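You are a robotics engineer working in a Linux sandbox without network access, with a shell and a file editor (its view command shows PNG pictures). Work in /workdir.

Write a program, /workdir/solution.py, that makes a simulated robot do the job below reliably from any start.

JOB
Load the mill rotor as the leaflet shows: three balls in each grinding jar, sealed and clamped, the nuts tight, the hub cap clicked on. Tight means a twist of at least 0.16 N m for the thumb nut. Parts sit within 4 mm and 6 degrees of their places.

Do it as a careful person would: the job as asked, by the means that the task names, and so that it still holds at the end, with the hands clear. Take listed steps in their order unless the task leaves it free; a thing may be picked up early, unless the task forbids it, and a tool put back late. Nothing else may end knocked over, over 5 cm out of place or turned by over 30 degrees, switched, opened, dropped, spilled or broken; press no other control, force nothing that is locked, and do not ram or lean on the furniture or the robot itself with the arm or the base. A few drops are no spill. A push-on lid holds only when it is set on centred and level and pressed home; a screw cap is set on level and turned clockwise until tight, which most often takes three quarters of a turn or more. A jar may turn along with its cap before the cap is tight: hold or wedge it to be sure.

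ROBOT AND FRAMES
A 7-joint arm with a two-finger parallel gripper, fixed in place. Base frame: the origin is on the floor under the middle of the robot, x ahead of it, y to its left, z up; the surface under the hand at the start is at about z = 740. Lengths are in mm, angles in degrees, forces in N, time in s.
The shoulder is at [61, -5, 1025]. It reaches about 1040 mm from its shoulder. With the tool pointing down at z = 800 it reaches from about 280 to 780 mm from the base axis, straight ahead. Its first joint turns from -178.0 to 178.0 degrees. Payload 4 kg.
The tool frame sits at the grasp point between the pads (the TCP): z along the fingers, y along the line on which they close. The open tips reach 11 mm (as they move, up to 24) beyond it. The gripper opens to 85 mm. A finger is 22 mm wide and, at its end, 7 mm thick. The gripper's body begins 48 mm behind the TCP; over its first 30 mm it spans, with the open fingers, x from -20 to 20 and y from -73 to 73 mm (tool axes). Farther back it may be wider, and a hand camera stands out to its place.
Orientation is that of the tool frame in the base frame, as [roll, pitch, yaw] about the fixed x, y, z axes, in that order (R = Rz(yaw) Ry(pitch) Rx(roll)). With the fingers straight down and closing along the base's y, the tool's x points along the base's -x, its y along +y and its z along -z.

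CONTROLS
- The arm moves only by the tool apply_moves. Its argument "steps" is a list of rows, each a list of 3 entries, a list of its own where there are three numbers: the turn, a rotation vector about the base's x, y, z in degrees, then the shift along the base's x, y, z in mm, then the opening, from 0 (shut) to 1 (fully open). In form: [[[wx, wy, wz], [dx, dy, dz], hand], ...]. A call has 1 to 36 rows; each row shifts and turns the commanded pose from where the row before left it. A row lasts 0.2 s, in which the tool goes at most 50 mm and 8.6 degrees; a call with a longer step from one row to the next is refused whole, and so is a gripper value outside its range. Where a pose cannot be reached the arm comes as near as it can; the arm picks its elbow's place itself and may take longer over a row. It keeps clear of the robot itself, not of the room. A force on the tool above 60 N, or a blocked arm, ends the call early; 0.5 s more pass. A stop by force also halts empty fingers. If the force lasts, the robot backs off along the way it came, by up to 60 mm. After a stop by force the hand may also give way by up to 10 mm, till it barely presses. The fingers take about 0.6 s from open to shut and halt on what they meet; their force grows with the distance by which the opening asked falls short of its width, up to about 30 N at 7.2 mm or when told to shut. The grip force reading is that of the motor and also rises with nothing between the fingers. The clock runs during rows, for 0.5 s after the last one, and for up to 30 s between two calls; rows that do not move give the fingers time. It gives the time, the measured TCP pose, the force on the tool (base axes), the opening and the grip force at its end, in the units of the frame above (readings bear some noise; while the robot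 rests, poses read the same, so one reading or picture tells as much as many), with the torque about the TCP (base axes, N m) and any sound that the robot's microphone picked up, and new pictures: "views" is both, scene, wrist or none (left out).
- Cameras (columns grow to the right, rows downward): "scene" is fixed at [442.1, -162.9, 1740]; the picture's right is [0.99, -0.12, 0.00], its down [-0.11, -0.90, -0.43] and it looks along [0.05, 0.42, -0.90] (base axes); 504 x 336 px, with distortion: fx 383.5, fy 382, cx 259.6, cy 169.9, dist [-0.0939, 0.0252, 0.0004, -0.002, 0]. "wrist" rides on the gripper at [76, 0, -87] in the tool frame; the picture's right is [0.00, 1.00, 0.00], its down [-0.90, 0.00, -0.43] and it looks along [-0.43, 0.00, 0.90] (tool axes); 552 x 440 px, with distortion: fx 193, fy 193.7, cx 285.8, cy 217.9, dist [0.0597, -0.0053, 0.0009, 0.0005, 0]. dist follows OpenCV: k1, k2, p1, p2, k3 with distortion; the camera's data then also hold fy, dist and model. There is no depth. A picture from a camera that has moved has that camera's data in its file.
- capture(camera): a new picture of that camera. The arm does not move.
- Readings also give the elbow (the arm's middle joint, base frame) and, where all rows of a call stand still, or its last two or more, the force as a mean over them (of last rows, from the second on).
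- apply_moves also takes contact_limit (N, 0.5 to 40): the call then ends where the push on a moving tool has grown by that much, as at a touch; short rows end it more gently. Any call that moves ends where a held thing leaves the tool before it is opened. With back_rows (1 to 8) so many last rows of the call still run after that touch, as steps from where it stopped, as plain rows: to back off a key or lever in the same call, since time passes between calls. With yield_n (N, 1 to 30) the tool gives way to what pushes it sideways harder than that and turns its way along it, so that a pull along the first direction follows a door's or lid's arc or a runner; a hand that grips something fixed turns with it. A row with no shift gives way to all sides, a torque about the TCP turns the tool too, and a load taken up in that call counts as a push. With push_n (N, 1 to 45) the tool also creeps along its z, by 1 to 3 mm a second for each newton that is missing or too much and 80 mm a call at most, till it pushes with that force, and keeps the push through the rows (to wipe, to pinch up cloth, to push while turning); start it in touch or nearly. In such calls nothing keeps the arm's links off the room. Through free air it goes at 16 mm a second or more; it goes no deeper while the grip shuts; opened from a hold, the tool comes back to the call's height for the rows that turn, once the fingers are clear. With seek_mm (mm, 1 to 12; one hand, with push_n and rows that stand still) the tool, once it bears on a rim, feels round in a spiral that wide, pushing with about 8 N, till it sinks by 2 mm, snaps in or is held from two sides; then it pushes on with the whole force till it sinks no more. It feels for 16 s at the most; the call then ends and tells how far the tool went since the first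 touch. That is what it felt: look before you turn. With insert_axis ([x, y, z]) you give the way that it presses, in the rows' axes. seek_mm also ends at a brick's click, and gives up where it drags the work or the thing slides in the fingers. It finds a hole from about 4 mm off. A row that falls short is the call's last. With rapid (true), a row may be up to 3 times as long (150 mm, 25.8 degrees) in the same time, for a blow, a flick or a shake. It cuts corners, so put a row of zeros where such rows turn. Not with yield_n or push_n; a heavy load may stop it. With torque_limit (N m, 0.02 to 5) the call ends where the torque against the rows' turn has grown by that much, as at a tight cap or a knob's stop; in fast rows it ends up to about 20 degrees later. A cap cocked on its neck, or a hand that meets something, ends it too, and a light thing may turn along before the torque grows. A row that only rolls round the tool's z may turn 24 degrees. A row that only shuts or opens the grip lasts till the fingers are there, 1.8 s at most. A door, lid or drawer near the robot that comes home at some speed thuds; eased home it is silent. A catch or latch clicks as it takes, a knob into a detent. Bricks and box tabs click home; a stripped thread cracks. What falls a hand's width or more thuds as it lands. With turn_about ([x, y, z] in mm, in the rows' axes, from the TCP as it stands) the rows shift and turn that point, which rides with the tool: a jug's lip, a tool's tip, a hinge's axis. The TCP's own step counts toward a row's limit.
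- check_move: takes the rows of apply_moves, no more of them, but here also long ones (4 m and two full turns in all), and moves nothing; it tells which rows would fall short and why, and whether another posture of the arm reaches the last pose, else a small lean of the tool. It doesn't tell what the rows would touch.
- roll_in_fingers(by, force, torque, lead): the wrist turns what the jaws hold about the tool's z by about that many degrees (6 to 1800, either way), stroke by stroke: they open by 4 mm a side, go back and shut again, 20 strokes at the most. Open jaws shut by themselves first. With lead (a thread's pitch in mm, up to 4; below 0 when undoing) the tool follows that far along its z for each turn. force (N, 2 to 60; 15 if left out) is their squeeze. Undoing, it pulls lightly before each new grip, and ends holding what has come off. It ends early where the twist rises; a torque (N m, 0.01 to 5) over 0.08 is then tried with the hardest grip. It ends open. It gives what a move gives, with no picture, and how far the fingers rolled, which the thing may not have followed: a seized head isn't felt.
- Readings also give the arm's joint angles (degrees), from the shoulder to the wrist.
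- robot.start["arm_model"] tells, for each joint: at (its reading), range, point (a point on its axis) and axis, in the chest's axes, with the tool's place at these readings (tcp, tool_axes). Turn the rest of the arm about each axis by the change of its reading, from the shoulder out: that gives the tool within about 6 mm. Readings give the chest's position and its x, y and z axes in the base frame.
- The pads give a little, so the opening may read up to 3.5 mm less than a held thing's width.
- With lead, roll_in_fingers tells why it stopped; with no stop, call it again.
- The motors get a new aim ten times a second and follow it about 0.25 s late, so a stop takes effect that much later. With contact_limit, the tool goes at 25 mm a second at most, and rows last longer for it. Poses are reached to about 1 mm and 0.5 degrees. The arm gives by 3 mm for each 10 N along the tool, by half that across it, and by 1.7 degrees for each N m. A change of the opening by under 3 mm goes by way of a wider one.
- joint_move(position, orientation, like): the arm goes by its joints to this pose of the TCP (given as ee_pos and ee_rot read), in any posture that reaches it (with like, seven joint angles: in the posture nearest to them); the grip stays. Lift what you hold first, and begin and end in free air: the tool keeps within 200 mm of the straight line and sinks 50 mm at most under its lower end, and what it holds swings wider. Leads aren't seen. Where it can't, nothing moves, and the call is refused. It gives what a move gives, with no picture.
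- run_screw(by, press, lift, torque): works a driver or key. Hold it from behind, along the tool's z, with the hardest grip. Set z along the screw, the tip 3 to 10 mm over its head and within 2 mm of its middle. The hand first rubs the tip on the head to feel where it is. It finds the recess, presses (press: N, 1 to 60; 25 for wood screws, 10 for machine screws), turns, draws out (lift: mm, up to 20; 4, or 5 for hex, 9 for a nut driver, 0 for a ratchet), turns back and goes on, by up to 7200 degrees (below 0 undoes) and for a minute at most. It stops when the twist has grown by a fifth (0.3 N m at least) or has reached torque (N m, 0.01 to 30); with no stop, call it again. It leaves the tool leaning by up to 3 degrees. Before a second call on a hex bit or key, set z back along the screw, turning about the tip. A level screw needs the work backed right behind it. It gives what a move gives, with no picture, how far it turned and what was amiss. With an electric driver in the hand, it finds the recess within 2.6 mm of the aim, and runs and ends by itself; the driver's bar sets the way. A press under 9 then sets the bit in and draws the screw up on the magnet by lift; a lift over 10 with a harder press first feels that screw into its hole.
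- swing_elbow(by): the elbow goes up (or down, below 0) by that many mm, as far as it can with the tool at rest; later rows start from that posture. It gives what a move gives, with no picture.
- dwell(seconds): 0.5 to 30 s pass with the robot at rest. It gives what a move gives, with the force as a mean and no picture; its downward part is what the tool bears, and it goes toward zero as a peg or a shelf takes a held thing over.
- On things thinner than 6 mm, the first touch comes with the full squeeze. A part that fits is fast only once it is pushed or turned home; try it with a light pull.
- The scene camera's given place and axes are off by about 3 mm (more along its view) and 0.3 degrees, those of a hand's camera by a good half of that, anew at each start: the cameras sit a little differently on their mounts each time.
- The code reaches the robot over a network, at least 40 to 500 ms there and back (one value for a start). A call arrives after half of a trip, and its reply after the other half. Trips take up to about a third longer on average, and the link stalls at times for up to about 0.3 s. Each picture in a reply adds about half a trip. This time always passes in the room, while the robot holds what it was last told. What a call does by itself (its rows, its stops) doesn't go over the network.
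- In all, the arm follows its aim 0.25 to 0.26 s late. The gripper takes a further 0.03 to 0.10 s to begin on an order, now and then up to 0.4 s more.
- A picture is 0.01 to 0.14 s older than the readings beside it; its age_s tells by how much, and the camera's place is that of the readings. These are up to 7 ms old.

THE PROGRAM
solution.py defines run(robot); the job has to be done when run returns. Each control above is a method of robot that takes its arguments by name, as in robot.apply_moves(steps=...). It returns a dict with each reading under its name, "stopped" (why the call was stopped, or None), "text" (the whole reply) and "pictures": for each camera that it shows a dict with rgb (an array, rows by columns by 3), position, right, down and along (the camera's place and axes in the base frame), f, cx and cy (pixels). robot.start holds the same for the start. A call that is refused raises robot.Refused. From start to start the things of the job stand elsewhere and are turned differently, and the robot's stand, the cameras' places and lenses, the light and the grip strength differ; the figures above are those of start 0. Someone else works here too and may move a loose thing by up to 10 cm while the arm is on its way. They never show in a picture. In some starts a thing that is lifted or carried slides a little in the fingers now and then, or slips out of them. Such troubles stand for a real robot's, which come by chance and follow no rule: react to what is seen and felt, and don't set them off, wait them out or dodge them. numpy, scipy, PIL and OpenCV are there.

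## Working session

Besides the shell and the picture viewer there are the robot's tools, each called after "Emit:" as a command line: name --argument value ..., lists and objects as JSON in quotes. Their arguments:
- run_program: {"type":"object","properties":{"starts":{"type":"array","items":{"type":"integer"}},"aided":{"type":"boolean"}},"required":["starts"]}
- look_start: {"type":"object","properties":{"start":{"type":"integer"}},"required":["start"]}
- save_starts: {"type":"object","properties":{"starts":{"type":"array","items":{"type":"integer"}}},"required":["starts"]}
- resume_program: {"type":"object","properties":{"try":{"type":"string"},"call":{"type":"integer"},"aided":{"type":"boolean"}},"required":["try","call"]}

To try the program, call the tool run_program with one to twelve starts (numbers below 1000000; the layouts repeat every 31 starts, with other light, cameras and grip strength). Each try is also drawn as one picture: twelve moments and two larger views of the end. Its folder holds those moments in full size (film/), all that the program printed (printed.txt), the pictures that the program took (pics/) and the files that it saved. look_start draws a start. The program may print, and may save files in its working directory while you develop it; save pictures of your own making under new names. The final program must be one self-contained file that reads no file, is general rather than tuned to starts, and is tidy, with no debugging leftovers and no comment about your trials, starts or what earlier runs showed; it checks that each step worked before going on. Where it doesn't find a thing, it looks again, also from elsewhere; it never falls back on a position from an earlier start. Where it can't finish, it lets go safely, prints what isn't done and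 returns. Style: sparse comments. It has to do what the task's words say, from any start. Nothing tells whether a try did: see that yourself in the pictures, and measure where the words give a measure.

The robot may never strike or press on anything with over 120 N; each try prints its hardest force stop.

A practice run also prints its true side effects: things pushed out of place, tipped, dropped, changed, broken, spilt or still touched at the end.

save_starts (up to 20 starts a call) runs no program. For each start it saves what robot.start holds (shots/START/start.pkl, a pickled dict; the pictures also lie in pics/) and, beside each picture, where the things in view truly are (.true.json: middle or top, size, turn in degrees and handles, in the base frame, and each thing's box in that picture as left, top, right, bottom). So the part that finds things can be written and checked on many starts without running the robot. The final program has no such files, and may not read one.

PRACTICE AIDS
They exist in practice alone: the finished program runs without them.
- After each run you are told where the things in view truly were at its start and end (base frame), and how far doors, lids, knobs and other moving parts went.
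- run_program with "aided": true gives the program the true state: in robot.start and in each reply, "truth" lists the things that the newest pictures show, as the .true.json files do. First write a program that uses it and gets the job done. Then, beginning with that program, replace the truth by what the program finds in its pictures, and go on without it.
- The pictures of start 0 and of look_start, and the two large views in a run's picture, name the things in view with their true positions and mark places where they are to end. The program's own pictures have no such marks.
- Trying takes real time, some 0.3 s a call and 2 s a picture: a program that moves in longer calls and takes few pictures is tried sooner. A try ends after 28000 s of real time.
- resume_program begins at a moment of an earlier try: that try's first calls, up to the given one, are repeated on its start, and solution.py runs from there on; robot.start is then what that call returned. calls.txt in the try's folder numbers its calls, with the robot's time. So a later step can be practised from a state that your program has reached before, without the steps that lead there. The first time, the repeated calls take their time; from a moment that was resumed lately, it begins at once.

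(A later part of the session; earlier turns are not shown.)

```bash
cd /workdir/dev; cat src/a_core.py src/a_parts.py src/b_view.py
```

```text
"""Loads the mill rotor: hub cap, jars, balls, seal rings, lids, clamp bars and thumb nuts.

Lengths are in mm and angles in degrees. The hand's attitude is a heading (the side that its
camera is on) and a tilt (how far the fingers swing towards that heading).
"""
import math
import re
from collections import Counter, namedtuple
from contextlib import suppress
from functools import lru_cache, partial
from itertools import product

import cv2
import numpy as np
from scipy import ndimage
from scipy.spatial.transform import Rotation

UP = np.array([0., 0., 1.])
TABLE = 740.
SHOULDER = np.array([60., 0., 1025.])
NEAREST, FARTHEST, MOST_ROLL = 255., 727., 150.
LINKS = UPPER_ARM, FOREARM, WRIST_TO_TCP = 420.8, 314.4, 309.5
FULL_GAP = 85.3


# ---------------------------------------------------------------- geometry

def rot(vector):
    return Rotation.from_rotvec(np.radians(vector)).as_matrix()


def way(angle):
    a = np.radians(angle)
    return np.stack([np.cos(a), np.sin(a), 0 * a], -1)


def wrap(angle, period=360.):
    return (angle + period / 2) % period - period / 2


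def azimuth(p):
    return math.degrees(math.atan2(p[1] - SHOULDER[1], p[0] - SHOULDER[0]))


def apart(p, q):
    return math.hypot(p[0] - q[0], p[1] - q[1])


def at_height(p, height):
    return np.array([p[0], p[1], TABLE + height])


class Pose(namedtuple('Pose', 'tcp heading tilt')):
    @property
    def axes(self):
        c, s = math.cos(math.radians(self.heading)), math.sin(math.radians(self.heading))
        ct, st = math.cos(math.radians(self.tilt)), math.sin(math.radians(self.tilt))
        return np.array([[c * ct, s, c * st], [s * ct, -c, s * st], [st, 0., -ct]])

    @property
    def wrist(self):
        """The wrist's place as seen from the shoulder."""
        return self.tcp - WRIST_TO_TCP * self.axes[:, 2] - SHOULDER

    @property
    def strain(self):
        """A cost for a wrist that, with the elbow up, is nearly straight, bent back or bent too far."""
        wrist, span = self.wrist, np.linalg.norm(self.wrist)
        slope = math.asin(wrist[2] / span) - math.acos((span ** 2 + FOREARM ** 2 - UPPER_ARM ** 2) / (2 * span * FOREARM))
        x, y, z = (math.cos(slope) * way(azimuth(wrist + SHOULDER)) + math.sin(slope) * UP) @ self.axes
        bend, roll = math.degrees(math.atan2(math.hypot(x, y), z)), math.degrees(math.atan2(y, x))
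        twist = abs(wrap(roll - self.heading + azimuth(self.tcp)))
        return max(22 - bend, 0) / 8 + max(bend - 100, 0) / 3 + max(twist - 60, 0) / 40

    def shifted(self, shift):
        return self._replace(tcp=self.tcp + shift)

    def at_level(self, z):
        return self.shifted(UP * (z - self.tcp[2]))

    def towards(self, other, share):
        return Pose(*(a + (b - a) * share for a, b in zip(self, other)))

    def reachable(self, margin=0.):
        return (NEAREST <= np.linalg.norm(self.wrist) <= FARTHEST - margin
                and abs(self.heading - azimuth(self.tcp)) <= MOST_ROLL)

    def within_reach(self):
        """The nearest pose on the same level that the arm can take."""
        level, rise = self.wrist * [1, 1, 0], self.wrist[2]
        least, most = (math.sqrt(max(r ** 2 - rise ** 2, 0)) for r in (NEAREST + 10, FARTHEST - 2))
        return self.shifted(level * (np.clip(np.linalg.norm(level), least, most) / np.linalg.norm(level) - 1))


def tip_depth(gap):
    """How far the finger tips stand beyond the TCP at this opening."""
    return math.sqrt(57.15 ** 2 - (gap / 2 - 5.3) ** 2) - 32.39


def hand_boxes(gap, shut=None):
    """Boxes (x0, x1, y0, y1, z0, z1) that hold the hand, and its fingers' sweep down to shut."""
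    shut = gap if shut is None else shut
    tip, inner, outer = tip_depth(shut), shut / 2, gap / 2
    boxes = [(-20, 20, -40, 40, -90, -48), (66, 100, -15, 15, -112, -82), (38, 75, -15, 15, -125, -105),
             (38, 80, -45, 45, -160, -130), (-55, -38, -20, 20, -125, -85), (-38, 38, -38, 38, -160, -85),
             (-45, 45, -45, 45, -330, -160)]
    knuckle, joint = np.array([63 + gap / 12, -70 - gap / 3.5]), np.array([outer + 32, tip_depth(gap) - 57])
    links = [(half, inner, outer + thick, tip - high, tip - low)
             for half, thick, low, high in ((11, 7.5, 0, 16), (11, 13, 16, 30), (14, 22, 30, 44), (20, 31, 44, 110))]
    links += [(14, outer + 24, y, -102, z + 12) for y, z in np.linspace(joint, knuckle, 5)[1:]]
    return boxes + [(-half, half, *ys, z0, z1) for half, y0, y1, z0, z1 in links for ys in ((y0, y1), (-y1, -y0))]


def circle(radius, z, x=0., y=0., side=0, count=None):
    """Outline rows: point, tangent and the side it counts on (1 facing the eye, -1 away, 0 both)."""
    count = count or int(np.clip(radius * 2.5, 16, 120))
    angles = np.arange(count) * 360. / count
    return np.hstack([way(angles) * radius + [x, y, z], way(angles + 90), np.full((count, 1), side)])


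def segment(a, b, count, side=0):
    a, b = np.array(a, float), np.array(b, float)
    return np.hstack([np.linspace(a, b, count), np.tile([*(b - a) / np.linalg.norm(b - a), side], (count, 1))])


def placed(outline, foot, axes=np.eye(3)):
    return np.hstack([outline[:, :3] @ axes.T + foot, outline[:, 3:6] @ axes.T, outline[:, 6:]])


# ---------------------------------------------------------------- the parts

# outline: the edges that show while it is upright; grips: (width, lowest tip height);
# looks: (tint, height, inner radius, outer radius, wanted);
# sections: (radius, bottom, top), the widest first; bores: (radius, height)
Kind = namedtuple('Kind', 'name count radius height outline looks grips sections bores')

BAR_HALF, BAR_HOLE = 56., 43.
BAR_CORNERS = np.array([(11, -52, 0), (11, 52, 0), (7, 56, 0), (-7, 56, 0),
                        (-11, 52, 0), (-11, -52, 0), (-7, -56, 0), (7, -56, 0)], float)
BAR_OUTLINE = np.vstack([segment(BAR_CORNERS[i] + z * UP, BAR_CORNERS[i + 1] + z * UP, (24, 8)[i // 2 % 2], side)
                         for i in (0, 2, 4, 6) for z, side in ((11.5, -1), (.5, 1))]
                        + [circle(5.1, 12, 0, y) for y in (-BAR_HOLE, BAR_HOLE)])

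CAP = Kind('hub cap', 1, 12, 18, np.vstack([circle(11.6, 16.5, side=-1), circle(11.8, .5, side=1)]),
           [('blue', 16, 0, 10, True), ('blue', 16, 16, 22, False)],
           [(24, 3)], [(12, 0, 18)], [(4, 0)])
JAR = Kind('jar', 2, 26, 55, np.vstack([circle(20, 55), circle(17.7, 55), circle(26, 43.7, side=1)]),
           [('pale', 55, 17.5, 20.5, True), ('white', 55, 11, 15.5, False), ('table', 55, 0, 16, False),
            ('pale', 44, 30, 36, False)],
           [(52, 18), (52, 28)], [(25.9, 0, 43.7), (20.2, 43.7, 54.8)], [(17.7, 54.8)])
BALL = Kind('ball', 6, 8, 16, None, None, [(16, 2)], [(8, 0, 16)], None)
RING = Kind('seal ring', 2, 27, 5,
            np.vstack([circle(27, 4.5, side=-1), circle(27, .5, side=1), circle(21.9, 5, side=1)]),
            [('red', 4, 22.5, 26.5, True), ('red', 4, 0, 17, False)],
            [(54, -1.7), (54, 1.5)], [(27, 0, 5)], None)
LID = Kind('lid', 2, 26.5, 22, np.vstack([circle(25.2, 14.3), circle(13.4, 21.8, side=1)]),
           [('pale', 14, 0, 20, True), ('pale', 14, 22, 24.5, True), ('pale', 14, 28, 33, False)],
           [(27.5, 15.2)], [(25.8, 0, 13.7), (13.7, 13.7, 22)], [(22.5, 0)])
BAR = Kind('clamp bar', 2, 11, 12, BAR_OUTLINE,
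           [('dark', 12, 0, 10, True), ('dark', 12, 16, 22, False)],
           [(22, 2)], None, None)
NUT = Kind('thumb nut', 4, 14.4, 16, np.vstack([circle(14.2, 16), circle(4.2, 16)]),
           [('brass', 16, 6, 13, True), ('brass', 16, 18, 24, False)],
           [(28.5, 3)], [(14.2, 5, 16), (8.5, 0, 5)], [(4.2, 0), (4.2, 16)])
KINDS = (JAR, BAR, LID, RING, NUT, CAP, BALL)

TRAY_TOP, HOLDER_TOP = 8., 16.
ROTOR_RADIUS, DISC_TOP, STATION, POST, STUD_TOP = 100., 22., 58., 43., 116.
ROTOR_RIM = circle(ROTOR_RADIUS, DISC_TOP, side=-1)
STATIONS = [(x, 0.) for x in (-STATION, STATION)]
STUDS = [(x, y) for x in (-STATION, STATION) for y in (POST, -POST)]
ROTOR_OUTLINE = np.vstack([ROTOR_RIM, circle(12.4, 39.1)]
                          + [circle(r, 36, *at, count=50) for r in (26.7, 32.2) for at in STATIONS]
                          + [circle(2.8, STUD_TOP, *at) for at in STUDS])
ROTOR_COLUMNS = ([((0, 0), ROTOR_RADIUS, DISC_TOP), ((0, 0), 12.4, 39), ((0, 0), 3.4, 46)]
                 + [(at, 32.2, 36) for at in STATIONS]
                 + [(at, radius, top) for at in STUDS for radius, top in ((6, 95), (3, STUD_TOP))])

# height: of the part's foot in its place; lead: how far above that it meets its guide;
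# push: the force that seats it; guide: the outline to aim at
Seat = namedtuple('Seat', 'kind spot height lead push guide')
JAR_MOUTH = np.vstack([circle(20, 79), circle(17.7, 79)])
SEATS = ([Seat(CAP, (0., 0.), 40, 6, 16, None)]
         + [Seat(JAR, at, 24, 12, 8, np.vstack([circle(26.7, 36), circle(32.2, 36)])) for at in STATIONS]
         + [Seat(BALL, at, 80, 0, 0, JAR_MOUTH) for at in STATIONS for _ in range(3)]
         + [Seat(RING, at, 68, 11, 4, JAR_MOUTH) for at in STATIONS]
         + [Seat(LID, at, 73, 6, 12, JAR_MOUTH) for at in STATIONS]
         + [Seat(BAR, at, 95, 21, 4, None) for at in STATIONS]
         + [Seat(NUT, at, STUD_TOP, 0, 3, circle(2.8, STUD_TOP)) for at in STUDS])


class Part:
    """The foot is the middle of a part's underside. A part that has tumbled leans towards its yaw."""

    def __init__(self, kind, foot, yaw=0., score=0., lean=0.):
        self.kind, self.foot, self.yaw, self.score, self.lean = kind, np.array(foot, float), yaw, score, lean

    @classmethod
    def resting(cls, kind, spot, yaw, lean):
        """A part with its middle over a spot, and its lowest point on the spot's level."""
        part = cls(kind, 0 * UP, yaw, 0., lean)
        part.foot = spot - part.ground
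        return part

    @property
    def axes(self):
        return rot(UP * self.yaw) @ rot([0, self.lean, 0])

    @property
    def middle(self):
        return self.foot + self.axes[:, 2] * self.kind.height / 2

    @property
    def ground(self):
        """The point under its middle, level with its lowest point."""
        return np.r_[self.middle[:2], self.shell()[:, 2].min()]

    @property
    def top(self):
        return self.shell()[:, 2].max()

    def distance(self, points):
        """Level distance of points from the part's axis, or from a bar's middle line."""
        d = points[..., :2] - self.middle[:2]
        along, half = way(self.yaw)[:2], apart(self.foot, self.middle)
        if self.kind is BAR:
            along, half = way(self.yaw + 90)[:2], BAR_HALF - 7
        return np.linalg.norm(d - np.clip(d @ along, -half, half)[..., None] * along, axis=-1)

    def shell(self):
        """Points along the part's edges."""
        if self.kind is BAR:
            edge = np.vstack([np.linspace(a, b, 24) for a, b in zip(BAR_CORNERS, np.roll(BAR_CORNERS, 1, 0))])
            edges = [edge, edge + UP * BAR.height]
        else:
            edges = [circle(radius, z)[:, :3] for radius, *ends in self.kind.sections for z in ends]
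        return np.vstack(edges) @ self.axes.T + self.foot


class Rotor(namedtuple('Rotor', 'centre yaw')):
    def point(self, spot, height):
        return self.centre + rot(UP * self.yaw) @ [*spot, height]

    def part_in(self, seat):
        return Part(seat.kind, self.point(seat.spot, seat.height), self.yaw)

# ---------------------------------------------------------------- pictures

def sample(image, uv):
    flat = uv.reshape(-1, 2).astype(np.float32)
    padded = np.vstack([flat, np.zeros((-len(flat) % 1024, 2), np.float32)]).reshape(-1, 1024, 2)
    out = cv2.remap(image, padded, None, cv2.INTER_LINEAR, borderMode=cv2.BORDER_CONSTANT)
    return out.reshape(-1, *image.shape[2:])[:len(flat)].reshape(*uv.shape[:-1], *image.shape[2:])


def ramp(x, zero, one):
    return np.clip((x - zero) / (one - zero), 0, 1).astype(np.float32)


TINTS = {
    'table': lambda warm, rosy, light: ramp(warm, .2, .12) * ramp(warm, -.35, -.25),
    'grey': lambda warm, rosy, light: (ramp(warm, .08, .18) * ramp(warm, .65, .5) * ramp(rosy - warm / 2, -.13, -.07)
                                       * ramp(light, -.5, -.3) * ramp(light, .85, .7)),
    'pale': lambda warm, rosy, light: ramp(warm, .1, .18) * ramp(warm, .55, .42) * ramp(light, -.15, .1),
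    'white': lambda warm, rosy, light: ramp(warm, .1, .18) * ramp(warm, .7, .55) * ramp(light, .25, .45),
    'dark': lambda warm, rosy, light: ramp(warm, .1, .2) * ramp(warm, .6, .5) * ramp(light, .05, -.25),
    'yellow': lambda warm, rosy, light: ramp(warm - rosy, .45, .65),
    'brass': lambda warm, rosy, light: np.maximum(ramp(warm - rosy, .45, .65), .5 * ramp(light, .52, .62)),
    'red': lambda warm, rosy, light: ramp(rosy, .35, .55) * ramp(warm - rosy, .6, .45),
    'blue': lambda warm, rosy, light: ramp(warm, -.2, -.35),
}


class View:
    """A picture and its camera. The hand's camera is placed by the arm's readings and its mount."""

    def __init__(self, picture, tcp=None, axes=None, gap=None, mount=None):
        self.picture, self.tcp, self.tool = picture, tcp, axes
        self.rgb = cv2.GaussianBlur(picture['rgb'].astype(np.float32), (0, 0), .6)
        self.free = np.zeros(self.rgb.shape[:2], np.float32)
        self.free[3:-3, 3:-3] = 1
        if mount is None:
            self.eye = np.array(picture['position'], float)
            self.axes = np.array([picture['right'], picture['down'], picture['along']], float).T
        else:
            self.set_mount(mount)
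            self.mask_hand(gap)

    def balance(self, table=None):
        """Expresses the colours against the table's, of which the logarithm is given."""
        log = np.log(self.rgb + 6) - (np.zeros(3) if table is None else table).astype(np.float32)
        warm, rosy, light = log[..., 0] - log[..., 2], log[..., 0] - log[..., 1], log[..., 1]
        on_table = (abs(warm) < .1) & (self.free > 0)
        if on_table.sum() > 2000:
            light = light - np.median(light[on_table])
        if table is not None:
            warm = np.where(light > .4, np.maximum(warm, .3 * ramp(light, .4, .55)), warm)
        self.colours = np.dstack([warm, rosy, light, self.free])
        return self

    def tint(self, name, points):
        """How much the points show a tint, and how good the view of them is."""
        *colour, free = np.moveaxis(sample(self.colours, self.project(points)), -1, 0)
        back = self.eye - points
        square = (back ** 2).sum(-1)
        steep = back[..., 2] ** 2 / square
        return TINTS[name](*colour), (free > .99) * (steep > .25) * steep ** 2 * 1e5 / square

    def set_mount(self, mount):
        self.eye, self.axes = self.tcp + self.tool @ mount[:3], self.tool @ rot(mount[3:])

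    def mask_hand(self, gap):
        for x0, x1, y0, y1, z0, z1 in hand_boxes(gap):
            if z1 > -60:
                corners = np.array([(x, y, z) for x in (x0, x1) for y in (y0, y1) for z in (max(z0, -85), z1)])
                self.hide(self.tcp + corners @ self.tool.T)

    def hide(self, points):
        """Leaves out the part of the picture that these points enclose."""
        border = cv2.convexHull(np.round(self.project(points, fold=True)).astype(np.int32))
        cv2.fillConvexPoly(self.free, border, 0.)
        cv2.polylines(self.free, [border], True, 0., 4)

    def project(self, points, fold=False):
        q = (points - self.eye) @ self.axes
        depth = np.maximum(q[..., 2], 1e-3)
        x, y = q[..., 0] / depth, q[..., 1] / depth
        r = np.minimum(x * x + y * y, 5.)
        pic = self.picture
        k1, k2, p1, p2, k3 = pic.get('dist', (0,) * 5)
        g = 1 + r * (k1 + r * (k2 + r * k3))
        u = pic['f'] * (x * g + 2 * p1 * x * y + p2 * (r + 2 * x * x)) + pic['cx']
        v = pic.get('fy', pic['f']) * (y * g + p1 * (r + 2 * y * y) + 2 * p2 * x * y) + pic['cy']
        uv = np.stack([u, v], -1)
        return uv if fold else np.where((r < 5)[..., None], uv, -99.)

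    def sees(self, points):
        return sample(self.free, self.project(points)) > .99

    def normals(self, outline):
        uv = self.project(outline[..., :3])
        t = self.project(outline[..., :3] + .1 * outline[..., 3:6]) - uv
        t /= np.linalg.norm(t, axis=-1, keepdims=True) + 1e-9
        back = self.eye - outline[..., :3]
        facing = back[..., 0] * outline[..., 4] - back[..., 1] * outline[..., 3]
        seen = (sample(self.free, uv) > .99) & (facing * outline[..., 6] >= 0)
        return uv, np.stack([t[..., 1], -t[..., 0]], -1), seen

    def edge_strength(self, outlines, blur=.6):
        """For each of several outlines, how well edges run along it, give or take so many pixels."""
        uv, normal, seen = self.normals(outlines)
        across, along = (np.linalg.norm(sample(self.rgb, uv + blur * d) - sample(self.rgb, uv - blur * d), axis=-1)
                         for d in (normal, normal[..., ::-1] * [1, -1]))
        return (seen * np.maximum(across - along, 0) / (across + 10)).sum(-1) / np.maximum(seen.sum(-1), 12)

    def edges(self, outline, window):
        """The strongest edge within so many pixels across each point of an outline."""
        uv, normal, seen = self.normals(outline)
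        steps = np.arange(-window - .75, window + .76, .25)
        profile = sample(self.rgb, uv[:, None] + steps[None, :, None] * normal[:, None])
        slope = np.linalg.norm(profile[:, 4:] - profile[:, :-4], axis=2)
        best = slope.argmax(1)
        k, rows = np.clip(best, 1, slope.shape[1] - 2), np.arange(len(uv))
        a, b, c = slope[rows, k - 1], slope[rows, k], slope[rows, k + 1]
        shift = steps[k + 2] + .25 * np.clip((a - c) / (2 * (a - 2 * b + c) - 1e-9), -1, 1)
        return uv + shift[:, None] * normal, normal, seen & (k == best) & (b > 7), seen


def fit_edges(views, outline_of, guess, spread, windows=(3, 2, 1.5, 1, 1)):
    """Fits outline_of(x, view) to the edges; gives x and the share of the outline that lies on one."""
    x = guess = np.array(guess, float)
    prior = np.array(spread, float) ** -2.

    def misses(x, found):
        return np.concatenate([((v.project(outline_of(x, v)[:, :3]) - uv) * normal).sum(1)[good]
                               for v, (uv, normal, good, _) in zip(views, found)])

    for window in windows:
        found = [v.edges(outline_of(x, v), window) for v in views]
        miss = misses(x, found)
        jacobian = np.stack([(misses(x + d, found) - miss) / .01 for d in .01 * np.eye(len(x))], 1)
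        step = 0 * x
        for scale in np.geomspace(window, .25, 8):
            weighted = jacobian.T * 2 / (1 + ((miss + jacobian @ step) / scale) ** 2)
            step = -np.linalg.solve(weighted @ jacobian + np.diag(prior), weighted @ miss + prior * (x - guess))
        x = x + step
    seen = sum(f[3].sum() for f in found)
    return x, (abs(misses(x, found)) < .6).sum() / max(seen, 12)
```

```bash
cd /workdir/dev; cat src/c_find.py
```

```text
# ---------------------------------------------------------------- finding things

class Grid:
    """A square of level cells."""

    def __init__(self, centre, half, cell):
        self.origin, self.cell = np.array(centre[:2]) - half, cell
        steps = np.arange(0, 2 * half + 1e-6, cell)
        self.xy = np.stack(np.meshgrid(*(o + steps for o in self.origin), indexing='ij'), -1)

    def points(self, height):
        return np.dstack([self.xy, np.full(self.xy.shape[:2], TABLE + height)])

    def read(self, image, points):
        index = np.clip(np.round((points[..., :2] - self.origin) / self.cell).astype(int), 0, len(image) - 1)
        return image[index[..., 0], index[..., 1]]

    def window(self, centre, half):
        low, high = (np.maximum((centre[:2] + d - self.origin) / self.cell, 0).astype(int) for d in (-half, half))
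        return slice(low[0], high[0]), slice(low[1], high[1])

    def disc(self, radius):
        return cv2.getStructuringElement(cv2.MORPH_ELLIPSE, (2 * round(radius / self.cell) + 1,) * 2)

    def mosaic(self, views, tint, height):
        """A tint on a level plane, as the views' weighted mean, and the weight."""
        shares, weights = np.array([v.tint(tint, self.points(height)) for v in views]).swapaxes(0, 1)
        return (shares * weights).sum(0) / (weights.sum(0) + 1e-6), weights.sum(0)

    def open_table(self, views, height):
        """Cells through which some view shows the bare table."""
        found = [v.tint('table', self.points(height)) for v in views]
        return np.any([(share > .6) & (weight > 0) for share, weight in found], 0)

    def band_mean(self, image, shape, inner, outer):
        reach = round((outer + (BAR_HALF if shape.kind is BAR else 0)) / self.cell) + 1
        distance = shape.distance(Grid((0, 0), reach * self.cell, self.cell).xy)
        kernel = np.clip(np.minimum(distance - inner + self.cell * (inner == 0), outer - distance)
                         / self.cell + .5, 0, 1)
        return cv2.filter2D(image.astype(np.float32), -1, kernel / kernel.sum())

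    def peaks(self, score, least, spacing, most):
        tops = np.argwhere((score >= cv2.dilate(score, self.disc(spacing))) & (score > least))
        return sorted(map(tuple, tops), key=lambda i: -score[i])[:most]


def level_shifts(reach, step):
    return Grid((0, 0), reach, step).points(-TABLE).reshape(-1, 3)


def best_shift(views, outline, shifts):
    """The shift that lays an outline best on the edges in the views."""
    outlines = outline + np.pad(shifts, ((0, 0), (0, 4)))[:, None]
    return shifts[np.sum([v.edge_strength(outlines) for v in views], 0).argmax()]


def best_views(views, point):
    weights = [v.tint('table', point[None])[1][0] for v in views]
    return [views[k] for k in np.argsort(weights)[-4:] if weights[k] > .1 * max(weights)]


def fit_upright(part, views, reach=0, spread=(3, 3, .01)):
    """Fits a part that stands upright to the edges in the views; gives the share that fits."""
    def outline_of(x, view):
        return placed(part.kind.outline, x[:3], rot(UP * x[3]))

    x = np.array([*part.foot, part.yaw])
    for windows in ((3, 2), (1.5, 1.2, 1, 1)) if part.kind is BAR else ((2, 1.5, 1.2, 1, 1),):
        if reach:
            x[:3] += best_shift(views, outline_of(x, None), level_shifts(reach, .8))
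        x, share = fit_edges(views, outline_of, x, [*spread, 5 if part.kind is BAR else .01], windows)
    part.foot, part.yaw = x[:3], x[3]
    return share


def outline_from(part, eye):
    """The edges and flanks of a round part that show from an eye, in the part's own frame."""
    kind, eye = part.kind, (eye - part.foot) @ part.axes
    rows = [circle(radius, z, count=40) for radius, *ends in kind.sections for z in ends]
    rows += [circle(radius, z, count=20) for radius, z in kind.bores]
    for (radius, bottom, top), side in product(kind.sections, (-1, 1)):
        angle = math.atan2(eye[1], eye[0]) + side * math.acos(radius / max(math.hypot(*eye[:2]), radius))
        flank = radius * way(math.degrees(angle))
        rows.append(segment(flank + (bottom + 1) * UP, flank + (top - 1) * UP, round(8 * (top - bottom) / kind.radius)))
    rows = np.vstack(rows)
    rays = eye - rows[:, :3]
    probes = rows[:, :3] + np.geomspace(1, 40, 8)[:, None, None] * rays / np.linalg.norm(rays, axis=1, keepdims=True)
    off_axis, along = np.linalg.norm(probes[..., :2], axis=-1), probes[..., 2]
    return rows[~np.any([(off_axis < radius - .1) & (bottom < along) & (along < top)
                         for radius, bottom, top in kind.sections], (0, 1))]


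def fit_attitude(part, views, windows):
    """Fits a round part's place and axis to the edges in the views, and scores it."""
    outlines = {view: outline_from(part, view.eye) - np.r_[UP * part.kind.height / 2, np.zeros(4)] for view in views}
    axes = part.axes
    x, share = fit_edges(views, lambda x, view: placed(outlines[view], x[:3], axes @ rot([*x[3:], 0])),
                         [*part.middle, 0, 0], [4, 4, 1, 10, 10], windows)
    axis = axes @ rot([*x[3:], 0]) @ UP
    return Part(part.kind, x[:3] - axis * part.kind.height / 2, math.degrees(math.atan2(axis[1], axis[0])), share,
                math.degrees(math.acos(axis[2])))


def find_anyhow(views, kind, spot, reach):
    """The round part, in whatever attitude, that best explains the edges near a spot on its rest."""
    def slid(spot, yaw, lean, reach, step):
        part, shifts = Part.resting(kind, spot, yaw, lean), np.pad(level_shifts(reach, step), ((0, 0), (0, 4)))
        strength = sum(v.edge_strength(placed(outline_from(part, v.eye), part.foot, part.axes)[::2] + shifts[:, None],
                                       .8 * step * v.picture['f'] / np.linalg.norm(v.eye - spot)) for v in views)
        return Part(kind, part.foot + shifts[strength.argmax(), :3], yaw, strength.max(), lean)

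    views, step = best_views(views, spot + UP * kind.radius), 1 + kind.radius / 12
    guesses, fits = [], []
    for lean, count in ((0, 1), (25, 12), (50, 18), (90, 30), (130, 18), (155, 12), (180, 1)):
        turned = [slid(spot, yaw, lean, reach, step) for yaw in np.arange(0, 360, 360 / count)]
        guesses += sorted(turned, key=lambda p: -p.score)[:1 + count // 6]
    for guess in guesses if views else ():
        under = at_height(guess.middle, spot[2] - TABLE)
        part = max((slid(under, guess.yaw + turn, guess.lean, 2 * step, step / 3) for turn in (0, -4, 4)),
                   key=lambda p: p.score)
        part = fit_attitude(fit_attitude(part, views, (3, 2.5, 2)), views, (2, 1.5, 1.2, 1))
        part.score *= float(ramp(abs(part.ground[2] - spot[2]), 6, 2))
        part.score *= 1 if abs(wrap(part.lean, 90)) < 12 else .85
        fits.append(part)
    log('anyhow', kind.name, spot, *[f'{p.score:.2f}/{p.lean:.0f}/{p.yaw:.0f}' for p in sorted(fits, key=lambda p: -p.score)[:6]])  #DBG
    best = max(fits, key=lambda p: p.score, default=Part(kind, spot))
    lean = 0. if best.lean < 12 else 180. if best.lean > 168 else best.lean
    part = Part.resting(kind, at_height(best.middle, spot[2] - TABLE), best.yaw, lean)
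    part.score = best.score
    return part


def ball_likeness(view, centres):
    """A ball is a grey disc with a glint in it and something else all round it."""
    rays = view.eye - centres
    rays /= np.linalg.norm(rays, axis=1, keepdims=True)
    side = np.cross(rays, view.axes[:, 0])
    side /= np.linalg.norm(side, axis=1, keepdims=True)
    frames = np.stack([side, np.cross(rays, side), rays], 1)
    rings = np.stack([circle(r, 0, count=16)[:, :3] for r in (1, 2.5, 4, 6, 11)])
    colours = sample(view.colours, view.project(centres[:, None, None] + rings @ frames[:, None]))
    core, body, around = colours[:, :3], colours[:, 3], colours[:, 4]
    glint = ramp(core[..., 2].max((1, 2)) - body[..., 2].max(1), .04, .28)
    grey = TINTS['grey'](*np.moveaxis(body[..., :3], -1, 0)).mean(1)
    contrast = ramp(np.linalg.norm((body - around) * [1, 0, .6, 0], axis=-1), .05, .16).mean(1)
    return glint * grey ** 2 * contrast


def find_balls(views, grid, rest, allowed):
    """Balls that rest at a height, the likeliest first."""
    def likeness(centres):
        weights = np.sqrt([view.tint('grey', centres)[1] for view in views])
        total = np.zeros(len(centres))
        for view, weight in zip(views, weights):
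            if weight.any():
                total[weight > 0] += weight[weight > 0] * ball_likeness(view, centres[weight > 0])
        return total / (weights.sum(0) + .15)

    height, found = rest + BALL.radius, []
    cells = allowed & (grid.mosaic(views, 'grey', height)[0] + grid.mosaic(views, 'white', height)[0] > .4)
    score = np.zeros(cells.shape, np.float32)
    if cells.any():
        score[cells] = likeness(grid.points(height)[cells])
    for i in grid.peaks(score, .06, BALL.radius, 20):
        centres = Grid(grid.xy[i], 3, .5).points(height).reshape(-1, 3)
        fine = likeness(centres)
        found.append(Part(BALL, centres[fine >= .8 * fine.max()].mean(0) - BALL.radius * UP, 0, fine.max()))
    return distinct(found)


def balls_in(view, jar):
    """Seen from above, each ball in a jar is a bright spot with a dark ring all round it."""
    grid = Grid(jar.foot, 14, .5)
    centres = grid.points(jar.foot[2] - TABLE + 11)[:, :, None]
    core, ring = (sample(view.colours, view.project(centres + circle(r, 0)[:, :3]))[..., 2] for r in (1, 5.5))
    spots = (core.mean(-1) - ring.max(-1)) * (jar.distance(grid.xy) < 13.5)
    log('spots', [round(float(spots[i]), 2) for i in grid.peaks(spots, .02, 10, 5)])  #DBG
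    return len(grid.peaks(spots, .22, 10, 3))


def find_parts(views, grid, kind, rest, allowed=True, reach=0):
    """Parts of a kind that stand upright at a height, the likeliest first."""
    if kind is BALL:
        return find_balls(views, grid, rest, allowed)
    mosaics = {key: grid.mosaic(views, key[0], rest + key[1]) for key in {look[:2] for look in kind.looks}}
    yaws = np.arange(0, 180, 6.) if kind is BAR else [0.]
    scores = np.ones((len(yaws), *grid.xy.shape[:2]), np.float32)
    for score, yaw in zip(scores, yaws):
        shape = Part(kind, (0, 0, 0), yaw)
        for tint, height, inner, outer, wanted in kind.looks:
            share, weight = mosaics[tint, height]
            seen = grid.band_mean(weight > 0, shape, inner, outer)
            mean = grid.band_mean(share, shape, inner, outer) / np.maximum(seen, .4)
            score *= (mean if wanted else 1 - mean) * (seen > .3)
    best, found = scores.max(0) * allowed, []
    for i in grid.peaks(best, .15, kind.radius, 4 * kind.count + 6):
        part = Part(kind, at_height(grid.xy[i], rest), yaws[scores[:, i[0], i[1]].argmax()])
        good = best_views(views, part.foot + UP * kind.height)
        if good:
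            share = fit_upright(part, good, reach)
            part.score = share * math.sqrt(best[i])
            part.dbg = (round(share, 2), round(float(best[i]), 2), len(good))  #DBG
            found.append(part)
    return distinct(found)


def distinct(parts):
    kept = []
    for part in sorted(parts, key=lambda p: -p.score):
        if all(p.distance(part.middle) > .7 * (p.kind.radius + part.kind.radius) for p in kept):
            kept.append(part)
    return kept


def spot_rotor(views):
    """The middle of the largest yellow disc, roughly, or None."""
    grid = Grid(SHOULDER + [450, 0, 0], 700, 5)
    yellow = np.max([share * (weight > 0) for share, weight in
                     (v.tint('yellow', grid.points(DISC_TOP)) for v in views)], 0)
    shape = Part(NUT, (0, 0, 0))
    score = grid.band_mean(yellow, shape, 0, ROTOR_RADIUS) - grid.band_mean(yellow, shape, 110, 130)
    tops = grid.peaks(score, .2, ROTOR_RADIUS, 1)
    return at_height(grid.xy[tops[0]], 0) if tops else None


def table_colour(views, centre):
    """The logarithm of the table's colour: the bluer half of what surrounds the rotor."""
    points = np.vstack([circle(r, 0)[:, :3] for r in range(125, 230, 5)]) + centre
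    log = np.log(np.vstack([sample(v.rgb, v.project(points))[v.sees(points)] for v in views]) + 6)
    blue = log[:, 2] - log[:, 0]
    return np.median(log[blue > np.median(blue)], 0)


def rotor_yaw(views, centre):
    """The direction in which the two sockets break the disc's yellow."""
    band = np.vstack([circle(29.5, 36, x) for x in (-STATION, STATION)])[:, :3]
    yaws = np.arange(0, 180, 1.)
    points = np.array([band @ rot(UP * yaw).T + centre for yaw in yaws])
    shares, weights = np.array([v.tint('yellow', points) for v in views]).swapaxes(0, 1)
    yellow = (shares * weights).sum((0, 2)) / (weights.sum((0, 2)) + 1e-6)
    return yaws[ndimage.gaussian_filter1d(yellow, 2, mode='wrap').argmin()]


def find_leaflet(views, centre):
    """The direction from the rotor square to the leaflet's foot, and that foot's distance."""
    grid = Grid(centre, 360, 2)
    table, white = grid.mosaic(views, 'table', 0)[0], grid.mosaic(views, 'white', 0)[0]
    best = (-1, 0, 0)
    depths = np.arange(104, 260, 2.)
    for angle in azimuth(centre) + np.arange(-110, 110, 1.):
        line = centre + depths[:, None, None] * way(angle) + np.linspace(-180, 180, 60)[:, None] * way(angle + 90)
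        step = 3 * way(angle)
        score = (grid.read(table, line - step) * grid.read(white, line + step) * grid.read(white, line + 12 * step))
        best = max(best, (score.mean(1).max(), angle, depths[score.mean(1).argmax()]))
    return best[1:] if best[0] > .15 else None


def hull(mask):
    filled = np.zeros(mask.shape, np.uint8)
    cv2.fillConvexPoly(filled, cv2.convexHull(cv2.findNonZero(mask.astype(np.uint8))), 1)
    return filled > 0


def opened(mask, disc):
    return cv2.morphologyEx(mask.astype(np.uint8), cv2.MORPH_OPEN, disc) > 0


class Bench:
    """What a set of views shows: the loose parts, and the heights of all that stands around them.
    Given the first such survey, it also looks for parts that have fallen since."""

    def __init__(self, views, rotor, leaflet, wanted, doubted, first=None):
        self.views, centre = views, rotor.centre
        grid = self.grid = Grid(centre, 520, 2)
        direction, foot = leaflet
        depth, across = ((grid.xy - centre[:2]) @ way(direction + a)[:2] for a in (0, -90))
        from_rotor = np.linalg.norm(grid.xy - centre[:2], axis=-1)
        bare = grid.open_table(views, 0)
        labels = ndimage.label(opened(bare, grid.disc(6)))[0]
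        table = self.table = hull(labels == np.bincount(labels[labels > 0]).argmax())

        # The leaflets lean back from one line; a column is open where the table goes on behind it.
        columns = np.round(across / grid.cell).astype(int)
        columns -= columns.min()
        strip = (depth > foot + 8) & (depth < foot + 36)
        shut = np.bincount(columns[strip], ~bare[strip], columns.max() + 1) >= np.bincount(
            columns[strip], None, columns.max() + 1) * .6
        shut[:columns[table].min() + 8] = False
        behind = ndimage.binary_opening(shut, iterations=15, border_value=1)[columns] & (depth > foot - 2)
        self.heights = np.where(behind, np.minimum((depth - foot + 4) * math.sqrt(3), 275), 0).astype(np.float32)

        covered = table & ~bare & ~behind & (from_rotor > ROTOR_RADIUS + 4)
        white = grid.mosaic(views, 'white', TRAY_TOP)[0] + grid.mosaic(views, 'red', HOLDER_TOP)[0]
        labels = ndimage.label(opened(ndimage.binary_fill_holes(covered), grid.disc(8)))[0]
        self.trays = np.zeros_like(table)
        for label in np.flatnonzero(np.bincount(labels.ravel()) * grid.cell ** 2 > 5500)[1:]:
            if white[labels == label].mean() > .45:
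                box = cv2.boxPoints(cv2.minAreaRect(cv2.findNonZero((labels == label).astype(np.uint8))))
                self.trays |= cv2.fillConvexPoly(0 * table.astype(np.uint8), np.round(box).astype(np.int32), 1) > 0

        near = (cv2.dilate(table.astype(np.uint8), grid.disc(6)) > 0) & ~behind & (from_rotor > ROTOR_RADIUS)
        on_tray, off_tray = (cv2.dilate(m.astype(np.uint8), grid.disc(2)) > 0 for m in (self.trays, ~self.trays))
        spokes = [rotor.point(at, 0) for at in STATIONS]
        on_disc = (from_rotor < ROTOR_RADIUS) & np.all([np.linalg.norm(grid.xy - p[:2], axis=-1) > 36 for p in spokes], 0)

        def keep(kind, found):
            for part in found:
                part.score *= .6 ** sum(p.kind is kind and apart(p.middle, part.middle) < 12 for p in doubted)
            others = [p for p in self.parts if p.kind is not kind]
            self.dbg = {**getattr(self, 'dbg', {}), kind.name: distinct(found)}  #DBG
            self.parts = others + [p for p in distinct(found)
                                   if p.score > .2 and p in distinct(others + [p])][:wanted[kind.name]]

        self.parts = []
        for kind in (kind for kind in KINDS if wanted[kind.name]):
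            rests = [(0, near & off_tray), (HOLDER_TOP if kind is RING else TRAY_TOP, on_tray)]
            rests += [(DISC_TOP, on_disc & (from_rotor > 20))] if first else []
            keep(kind, [p for rest, where in rests for p in find_parts(views, grid, kind, rest, where)])
        for kind in (kind for kind in KINDS if first and kind.bores and wanted[kind.name]):
            keep(kind, self.reconsider(kind, wanted[kind.name], first, near))

        self.as_found = [Part(p.kind, p.foot, p.yaw, p.score) for p in self.parts]
        for part in self.parts:
            covered &= part.distance(grid.xy) > part.kind.radius + 5
        covered = opened(covered & ~on_tray, grid.disc(4))
        for height in range(8, 57, 8):
            self.heights[covered] = np.maximum(self.heights[covered], height)
            covered &= ~grid.open_table(views, height)
        self.heights[self.trays] = np.maximum(self.heights[self.trays], TRAY_TOP)


    def reconsider(self, kind, count, first, allowed):
        """The parts of a round kind, allowing for any attitude wherever things have changed since the first survey."""
        def filled(views):
            tint = {NUT.name: 'brass', CAP.name: 'blue'}.get(kind.name)
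            shares = [grid.mosaic(views, tint or 'table', height) for height in (1.5 * kind.radius, kind.height)]
            return np.array([(share if tint else 1 - share) * (weight > 0) for share, weight in shares])

        def fallen(spot, reach):
            part = find_anyhow(self.views, kind, spot, reach)
            part.score *= float(ramp(grid.read(fresh, part.middle), .05, .2))
            return part

        grid, found = self.grid, []
        fixed = np.all([part.distance(grid.xy) > part.kind.radius + 8 for part in first.as_found], 0)
        fresh = np.max([grid.band_mean(gain, Part(kind, 0 * UP), 0, .7 * kind.radius)
                        for gain in filled(self.views) - fixed * filled(first.views)], 0) * allowed
        for part in (p for p in self.parts if p.kind is kind):
            if not any(apart(p.foot, part.foot) < 2 and part.score > max(.8 * p.score, .3) for p in first.as_found):
                other = fallen(part.foot, 8)
                part = other if other.lean and other.score > .42 else part
            found.append(part)
        for _ in range(5):
            if sum(part.score > .4 for part in distinct(found)) >= count:
                break
            untried = np.all([p.distance(grid.xy) > p.kind.radius + .6 * kind.radius
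                              for p in self.parts + found if p.score > .4 or p not in self.parts], 0)
            spot = grid.xy[np.unravel_index((fresh * untried).argmax(), fresh.shape)]
            log('fresh', kind.name, spot, (fresh * untried).max())  #DBG
            found += [fallen(at_height(spot, rest), .8 * kind.radius) for rest in {0, TRAY_TOP * grid.read(self.trays, spot)}]
        return found
```

```bash
cd /workdir/dev; cat src/d_arm.py src/e_plan.py
```

```text
# ---------------------------------------------------------------- the arm

class Trouble(Exception):
    """A step did not work."""


class Lost(Trouble):
    """Something is not where it was thought to be."""


class Short(Lost):
    """The arm has not got as far as it was told."""


class Arm:
    def __init__(self, robot):
        self.robot, self.table, self.sounds, self.owed = robot, None, [], np.zeros((2, 3))
        self.read(robot.start)
        self.opening = self.gap
        self.aim = self.measured()
        picture = robot.start['pictures']['wrist']
        camera = np.array([picture['right'], picture['down'], picture['along']]).T
        self.mount = np.r_[(picture['position'] - self.tcp) @ self.axes,
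                           Rotation.from_matrix(self.axes.T @ camera).as_rotvec(degrees=True)]

    def read(self, reply):
        self.reply, self.tcp, self.gap = reply, np.array(reply['ee_pos'], float), reply['finger_gap']
        self.sounds += re.findall(r'[a-z]+', str(reply.get('heard') or ''))
        self.force, self.torque = np.array(reply['ft_force']), np.array(reply['ft_torque'])
        self.axes = Rotation.from_euler('xyz', reply['ee_rot'], degrees=True).as_matrix()

    def measured(self):
        heading = math.degrees(math.atan2(self.axes[0, 1], -self.axes[1, 1]))
        near = azimuth(self.tcp) + self.reply['joint angles'][6]
        return Pose(self.tcp, near + wrap(heading - near), math.degrees(math.asin(self.axes[2, 0])))

    def row(self, shift=(0, 0, 0), turn=np.eye(3)):
        """Rows count in tenths, so what one of them rounds off goes into the next."""
        wish = np.array([Rotation.from_matrix(turn).as_rotvec(degrees=True), shift]) + self.owed
        self.owed = wish - wish.round(1)
        return [*wish.round(1).tolist(), float(np.clip(self.opening / FULL_GAP, 0, 1))]

    def send(self, rows, views='none', **limits):
        """Runs rows of any number; tells why they were stopped, if they were."""
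        for i in range(0, len(rows), 36):
            try:
                self.read(self.robot.apply_moves(steps=rows[i:i + 36], views=views if i + 36 >= len(rows) else 'none',
                                                 **limits))
            except self.robot.Refused as refusal:
                self.aim = self.measured()
                raise Trouble(f'a move was refused: {refusal}')
            log_call(self, len(rows[i:i + 36]), limits)  #DBG
            if self.reply['stopped']:
                break
            if 'out of reach' in self.reply['text']:
                self.aim = self.measured()
                raise Short('the arm does not reach its aim')
        return self.reply['stopped']

    def follow(self, poses, pace=45., swing=8.4, still=0, views='none', **limits):
        """Goes through poses; tells whether one of the limits ended the move."""
        path = [self.aim]
        for goal in poses:
            start = path[-1]
            turn = math.hypot(goal.heading - start.heading, goal.tilt - start.tilt)
            count = math.ceil(max(np.linalg.norm(goal.tcp - start.tcp) / pace, turn / swing) - 1e-6)
            path += [start.towards(goal, (i + 1) / count) for i in range(count)]
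        legs = list(zip(path, path[1:]))
        rows = [self.row(b.tcp - a.tcp, b.axes @ a.axes.T) for a, b in legs]
        rows += [self.row()] * (still if views == 'none' else 2)
        stopped = self.send(rows or [self.row()], views, **limits)
        self.aim = path[-1]
        if stopped and legs:
            self.aim = min((a.towards(b, share) for a, b in legs for share in np.linspace(0, 1, 21)),
                           key=lambda p: np.linalg.norm(p.tcp - self.tcp) + 30 * np.linalg.norm(p.axes - self.axes))
        if stopped and (not limits or 'left the tool' in stopped):
            self.aim = self.measured()
            raise Trouble(stopped)
        return bool(stopped)

    def set_joints(self, joints):
        """Goes to a posture by the joints; tells whether it could."""
        place, axes = SHOULDER, np.eye(3)
        for spin, bend, length in zip(np.multiply(joints[:6:2], [1, -1, -1]), joints[1::2], LINKS):
            axes = axes @ rot(UP * spin) @ rot([0, bend, 0])
            place = place + length * axes[:, 2]
        angles = Rotation.from_matrix(axes @ rot(UP * (180 - joints[6]))).as_euler('xyz', degrees=True)
        try:
            self.read(self.robot.joint_move(position=place.tolist(), orientation=angles.tolist(), like=joints))
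        except self.robot.Refused as refusal:  #DBG
            log('REFUSED', refusal)  #DBG
            return False  #DBG
        except self.robot.Refused:
            return False
        log_call(self, 0, 'joint')  #DBG
        self.aim = self.measured()
        return True

    def twisted(self):
        _, _, upper_arm, _, forearm, wrist, _ = self.reply['joint angles']
        return abs(upper_arm) > 55 or abs(forearm) > 80 or wrist < 0

    def draw_in(self):
        """Lifts the hand and draws it in, with the arm in its plain posture: elbow up, wrist bent down."""
        side = azimuth(self.tcp)
        high = Pose(SHOULDER + 400 * way(side) + 65 * UP, self.aim.heading, 0)
        with suppress(Short):
            self.follow([self.aim.at_level(high.tcp[2]).within_reach(), high])
        if not self.set_joints([side, 12, 0, 85, 0, 83, 0]):
            self.set_joints([*self.reply['joint angles'][:5], 10, 0])
            for wrist in (10, 83):
                self.set_joints([side, 12, 0, 85, 0, wrist, 0])

    def home_in(self, steps, tolerance):
        """Sinks in steps, each of which works off the miss so far; joints that keep moving don't stick."""
        for step in steps:
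            miss = (self.aim.tcp - self.tcp) * [1, 1, 0]
            turn = self.aim.heading - self.measured().heading
            turn *= abs(turn) > .7
            if np.linalg.norm(miss) < tolerance and not turn:
                return
            self.aim = self.aim.shifted(-UP * step)
            if (np.linalg.norm(miss) > 12 or abs(turn) > 6
                    or self.send([self.row(.9 * miss - UP * step, rot(UP * turn))])):
                self.aim = self.measured()
                raise Trouble('the hand does not get to its aim')

    def lower(self, level, force, pace=1.5):
        """Goes straight down to a level; tells whether it met something."""
        return self.follow([self.aim.at_level(level)], pace, contact_limit=force)

    def set_opening(self, opening, still=1):
        self.opening = opening
        self.follow([], still=still)

    def view(self):
        """The hand camera's picture that came with the last move."""
        view = View(self.reply['pictures']['wrist'], self.tcp, self.axes, self.gap, self.mount)
        return view.balance(self.table)


# ---------------------------------------------------------------- planning

@lru_cache(256)
def hand_points(gap, shut=None):
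    """Points on the hand's surface, in its own frame."""
    points = []
    for box in hand_boxes(gap, shut):
        spacing = 5 if box[5] > -40 else 10
        ticks = [np.linspace(a, b, math.ceil((b - a) / spacing) + 1) for a, b in zip(box[::2], box[1::2])]
        block = np.stack(np.meshgrid(*ticks, indexing='ij'), -1)
        inside = np.zeros(block.shape[:3], bool)
        inside[1:-1, 1:-1, :-1] = True
        points.append(block[~inside])
    return np.vstack(points)


class Grasp(namedtuple('Grasp', 'width low spare tilt along skew')):
    """Fingers round an upright part: their lowest corner is low above its foot, along from its middle.
    A bar that is taken askew swings into line as they close."""

    def pose(self, foot, heading):
        axes, lean = Pose(foot, heading, self.tilt).axes, math.sin(math.radians(self.tilt))
        tip = foot + self.along * way(heading - self.skew) + UP * (self.low + (11 - 9 * abs(lean)) * abs(lean))
        return Pose(tip + 9 * lean * axes[:, 0] - tip_depth(self.width) * axes[:, 2], heading, self.tilt)

    def points(self):
        """All that needs room, in the hand's frame."""
        points = hand_points(self.width + self.spare, self.width)
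        for skew in np.linspace(0, self.skew, 4)[:3 if self.skew else 0]:
            pose = self._replace(skew=skew).pose(0 * UP, skew)
            points = np.vstack([points, (Part(BAR, 6 * UP, 90).shell() - pose.tcp) @ pose.axes])
        return points


class Obstacles:
    """A map of heights, widened by several margins."""
    MARGINS = {12: 0., 8: .4, 6: 1., 4: 2.5, 2: 6., 0: 15.}

    def __init__(self, grid, heights):
        self.grid = grid
        self.maps = {m: cv2.dilate(heights, grid.disc(m)) for m in self.MARGINS}

    def risk(self, pose, points):
        """A cost that grows as the hand comes near to things, and is infinite where it touches."""
        world = pose.tcp + points @ pose.axes.T
        heights = world[:, 2] - TABLE
        slack = (heights - heights.min()) / 3
        for margin, cost in self.MARGINS.items():
            if (heights - np.minimum(slack, margin) > self.grid.read(self.maps[margin], world)).all():
                return cost
        return math.inf

    def clear_level(self, pose, points):
        """The lowest level of the TCP at which the points pass over everything."""
        world = pose.tcp + points @ pose.axes.T
        return pose.tcp[2] + (TABLE + self.grid.read(self.maps[12], world) - world[:, 2]).max()

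    def above(self, pose, points, rise):
        return pose.at_level(max(pose.tcp[2] + rise, self.clear_level(pose, points) + 10)).within_reach()

    def route(self, start, goal, points):
        """Up, across and down again, no higher than need be."""
        turn = math.hypot(goal.heading - start.heading, goal.tilt - start.tilt)
        count = math.ceil(max(apart(start.tcp, goal.tcp) / 10, turn / 5, 1))
        level, across = max(start.tcp[2], goal.tcp[2]), []
        for _ in range(3):
            across = [start.towards(goal, i / count).at_level(level).within_reach() for i in range(count + 1)]
            level = max(level, *(self.clear_level(p, points) + (20 if count > 8 else 10) for p in across))
        return [p.at_level(level) for p in across[:-1:8] + across[-1:]] + [goal]


Plan = namedtuple('Plan', 'cost part goal grasp pick put')


def grasps_of(kind, rough):
    """Ways to hold a kind of part, each with its cost, the cheapest first. Rough ones only serve to fetch it."""
    found = []
    for (rank, (width, low)), tilt, along, skew, (spare, cost) in product(
            enumerate(kind.grips), range(0, 65 if rough else 41, 8), (0, -15, 15, -30, 30, -45) if kind is BAR else (0,),
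            range(-30, 31, 10) if kind is BAR and rough else (0,), ((14, 0), (8, 2))):
        lean, slope, slant = math.sin(math.radians(tilt)), math.tan(math.radians(tilt)), math.radians(abs(skew))
        spare += round(width / math.cos(slant) - width + (22 + 10 * slope) * math.tan(slant))
        if low + (11 - 9 * lean) * lean < kind.height - 2.5:
            found.append((cost + 2 * rank + tilt / 12 + (tilt / 25) ** 2 + abs(along) / 8 + abs(skew) / 5,
                          Grasp(width, low, spare, tilt, along, skew)))
    return sorted(found)


def headings_for(part, skew=0):
    """Headings from which the fingers fit round a part, each with its cost."""
    middle = azimuth(part.foot)
    if part.kind is BAR:
        return [(0., middle + wrap(part.yaw + side + skew - middle)) for side in (90, -90)]
    return [(0., middle + turn) for turn in np.arange(-140, 141, 10.)]


def best_pose(pose_at, points, obstacles, headings, wish):
    """The cheapest of the poses at several headings, as cost and pose."""
    best = (math.inf, None)
    for cost, heading in sorted((c + abs(h - wish) / 70, h) for c, h in headings):
        pose = pose_at(heading)
        if cost < best[0] and pose.reachable(4) and pose.shifted(40 * UP).reachable():
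            cost += max(pose.strain, pose.at_level(TABLE + 180).within_reach().strain) + obstacles.risk(pose, points)
            best = min(best, (cost, pose), key=lambda b: b[0])
    return best


def turning_range(grasp, foot):
    """The headings between which a grasp can turn a nut."""
    middle = azimuth(foot)
    span = 0
    while span < MOST_ROLL - 6 and all(grasp.pose(foot, middle + side * (span + 6)).reachable(6) for side in (-1, 1)):
        span += 6
    return middle - span, middle + span


def plan_move(part, around, goal, beside, heading, rough=False):
    """The cheapest plan to bring a part to a goal; without any, the cost is infinite."""
    best = Plan(math.inf, part, goal, None, None, None)
    for cost, grasp in grasps_of(part.kind, rough):
        if cost >= best.cost:
            break
        goal_headings = headings_for(goal)
        if part.kind is NUT and not rough:
            last, first = turning_range(grasp, goal.foot)
            goal_headings = [(600 / (first - last), first)] if first - last > 60 else []
        pick_cost, pick = best_pose(partial(grasp.pose, part.foot), grasp.points(), around,
                                    headings_for(part, grasp.skew), heading)
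        if cost + pick_cost < best.cost:
            square = grasp._replace(skew=0)
            put_cost, put = best_pose(partial(square.pose, goal.foot), square.points(), beside,
                                      goal_headings, pick.heading)
            best = min(best, Plan(cost + pick_cost + put_cost, part, goal, grasp, pick, put), key=lambda p: p.cost)
    return best


def swings_of(kind, lean):
    """Ways to take a part that leans towards the hand's heading across its axis, and to swing it about the
    fingers' line until it is upright or on its side: cost, grasp, the pose over a spot at nought, the lean there."""
    part, (radius, bottom, top) = Part.resting(kind, 0 * UP, 0, lean), kind.sections[0]
    line = part.foot + np.arange(bottom + .5, top)[:, None] * part.axes[:, 2]
    tilts, tip, hand = range(-35, 61, 5), tip_depth(2 * radius), hand_points(2 * radius)
    for tilt, new_tilt in product(tilts, tilts):
        left, options = wrap(lean + tilt - new_tilt), []
        if abs(left) > 32 and abs(abs(left) - 90) > 3:
            continue
        cost = (abs(left) / 4 if abs(left) < 45 else 20) + (tilt / 40) ** 2 + (new_tilt / 40) ** 2
        put = Pose(0 * UP, 0, new_tilt)
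        for depth, along in product(range(4, 21, 4), range(-12, 13, 4)):
            grasp = Grasp(2 * radius, max(line[:, 2].mean() - depth, 2), 0, tilt, along, 0)
            pose = grasp.pose(0 * UP, 0)
            x, _, z = ((line - pose.tcp) @ pose.axes).T
            held = ((abs(x) < 10) & (tip - 28 < z) & (z < tip - 2.5)).sum()
            shell = (part.shell() - pose.tcp) @ pose.axes @ put.axes.T
            drop = max(shell[:, 2].min() - (hand @ put.axes[2]).min() + 2.5, 0)
            if held > 3:
                options.append((cost + 30 / held + drop / 2 + depth / 20, grasp,
                                put.shifted(-np.r_[shell.mean(0)[:2], shell[:, 2].min() - drop - .1]), left))
        yield from sorted(options, key=lambda option: option[0])[:2]


def plan_righting(part, around, spots, heading):
    """The cheapest plan to set a tumbled part on one of the spots, upright or at least easier to turn."""
    kind, ground, middle = part.kind, part.ground, azimuth(part.foot)
    sides = [(part.lean, [part.yaw]), (-part.lean, [part.yaw + 180])] if part.lean < 180 else [(180, range(0, 360, 10))]
    ways = [(cost, grasp, put, 0, left, headings) for lean, headings in sides
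            for cost, grasp, put, left in swings_of(kind, lean)]
    for tilt in range(0, 41, 10) if abs(part.lean - 90) < 15 else ():
        by_ends = Grasp(kind.height, max(kind.radius - 14, 2), 0, tilt, 0, 0)
        ways += [(30 + tilt / 10, by_ends, by_ends.pose(0 * UP, 0), -side, 90, [part.yaw + side]) for side in (90, -90)]
    best = Plan(math.inf, part, None, None, None, None)
    for (cost, grasp, put, turn, left, headings), (spare, extra) in product(sorted(ways, key=lambda w: w[0]),
                                                                             ((14, 0), (7, 2))):
        if cost >= best.cost:
            break
        grasp = grasp._replace(spare=spare)
        pick_cost, pick = best_pose(partial(grasp.pose, ground), grasp.points(), around,
                                    [(cost + extra, middle + wrap(h - middle)) for h in headings], heading)
        for spot in spots if pick_cost < best.cost else ():
            # A part that is left on its side is easiest to turn if its axis lies across the arm's way.
            put_headings = [((abs(left) > 45) * 6 * abs(math.cos(math.radians(h + turn))), azimuth(spot.foot) + h)
                            for h in range(-135, 136, 15)]
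            put_cost, pose = best_pose(lambda h: Pose(spot.foot + rot(UP * h) @ put.tcp, h, put.tilt),
                                       grasp.points(), around, put_headings, pick.heading)
            if pick_cost + put_cost < best.cost:
                goal = Part.resting(kind, spot.foot, pose.heading + turn, left)
                best = Plan(pick_cost + put_cost, part, goal, grasp, pick, pose)
    return best
```

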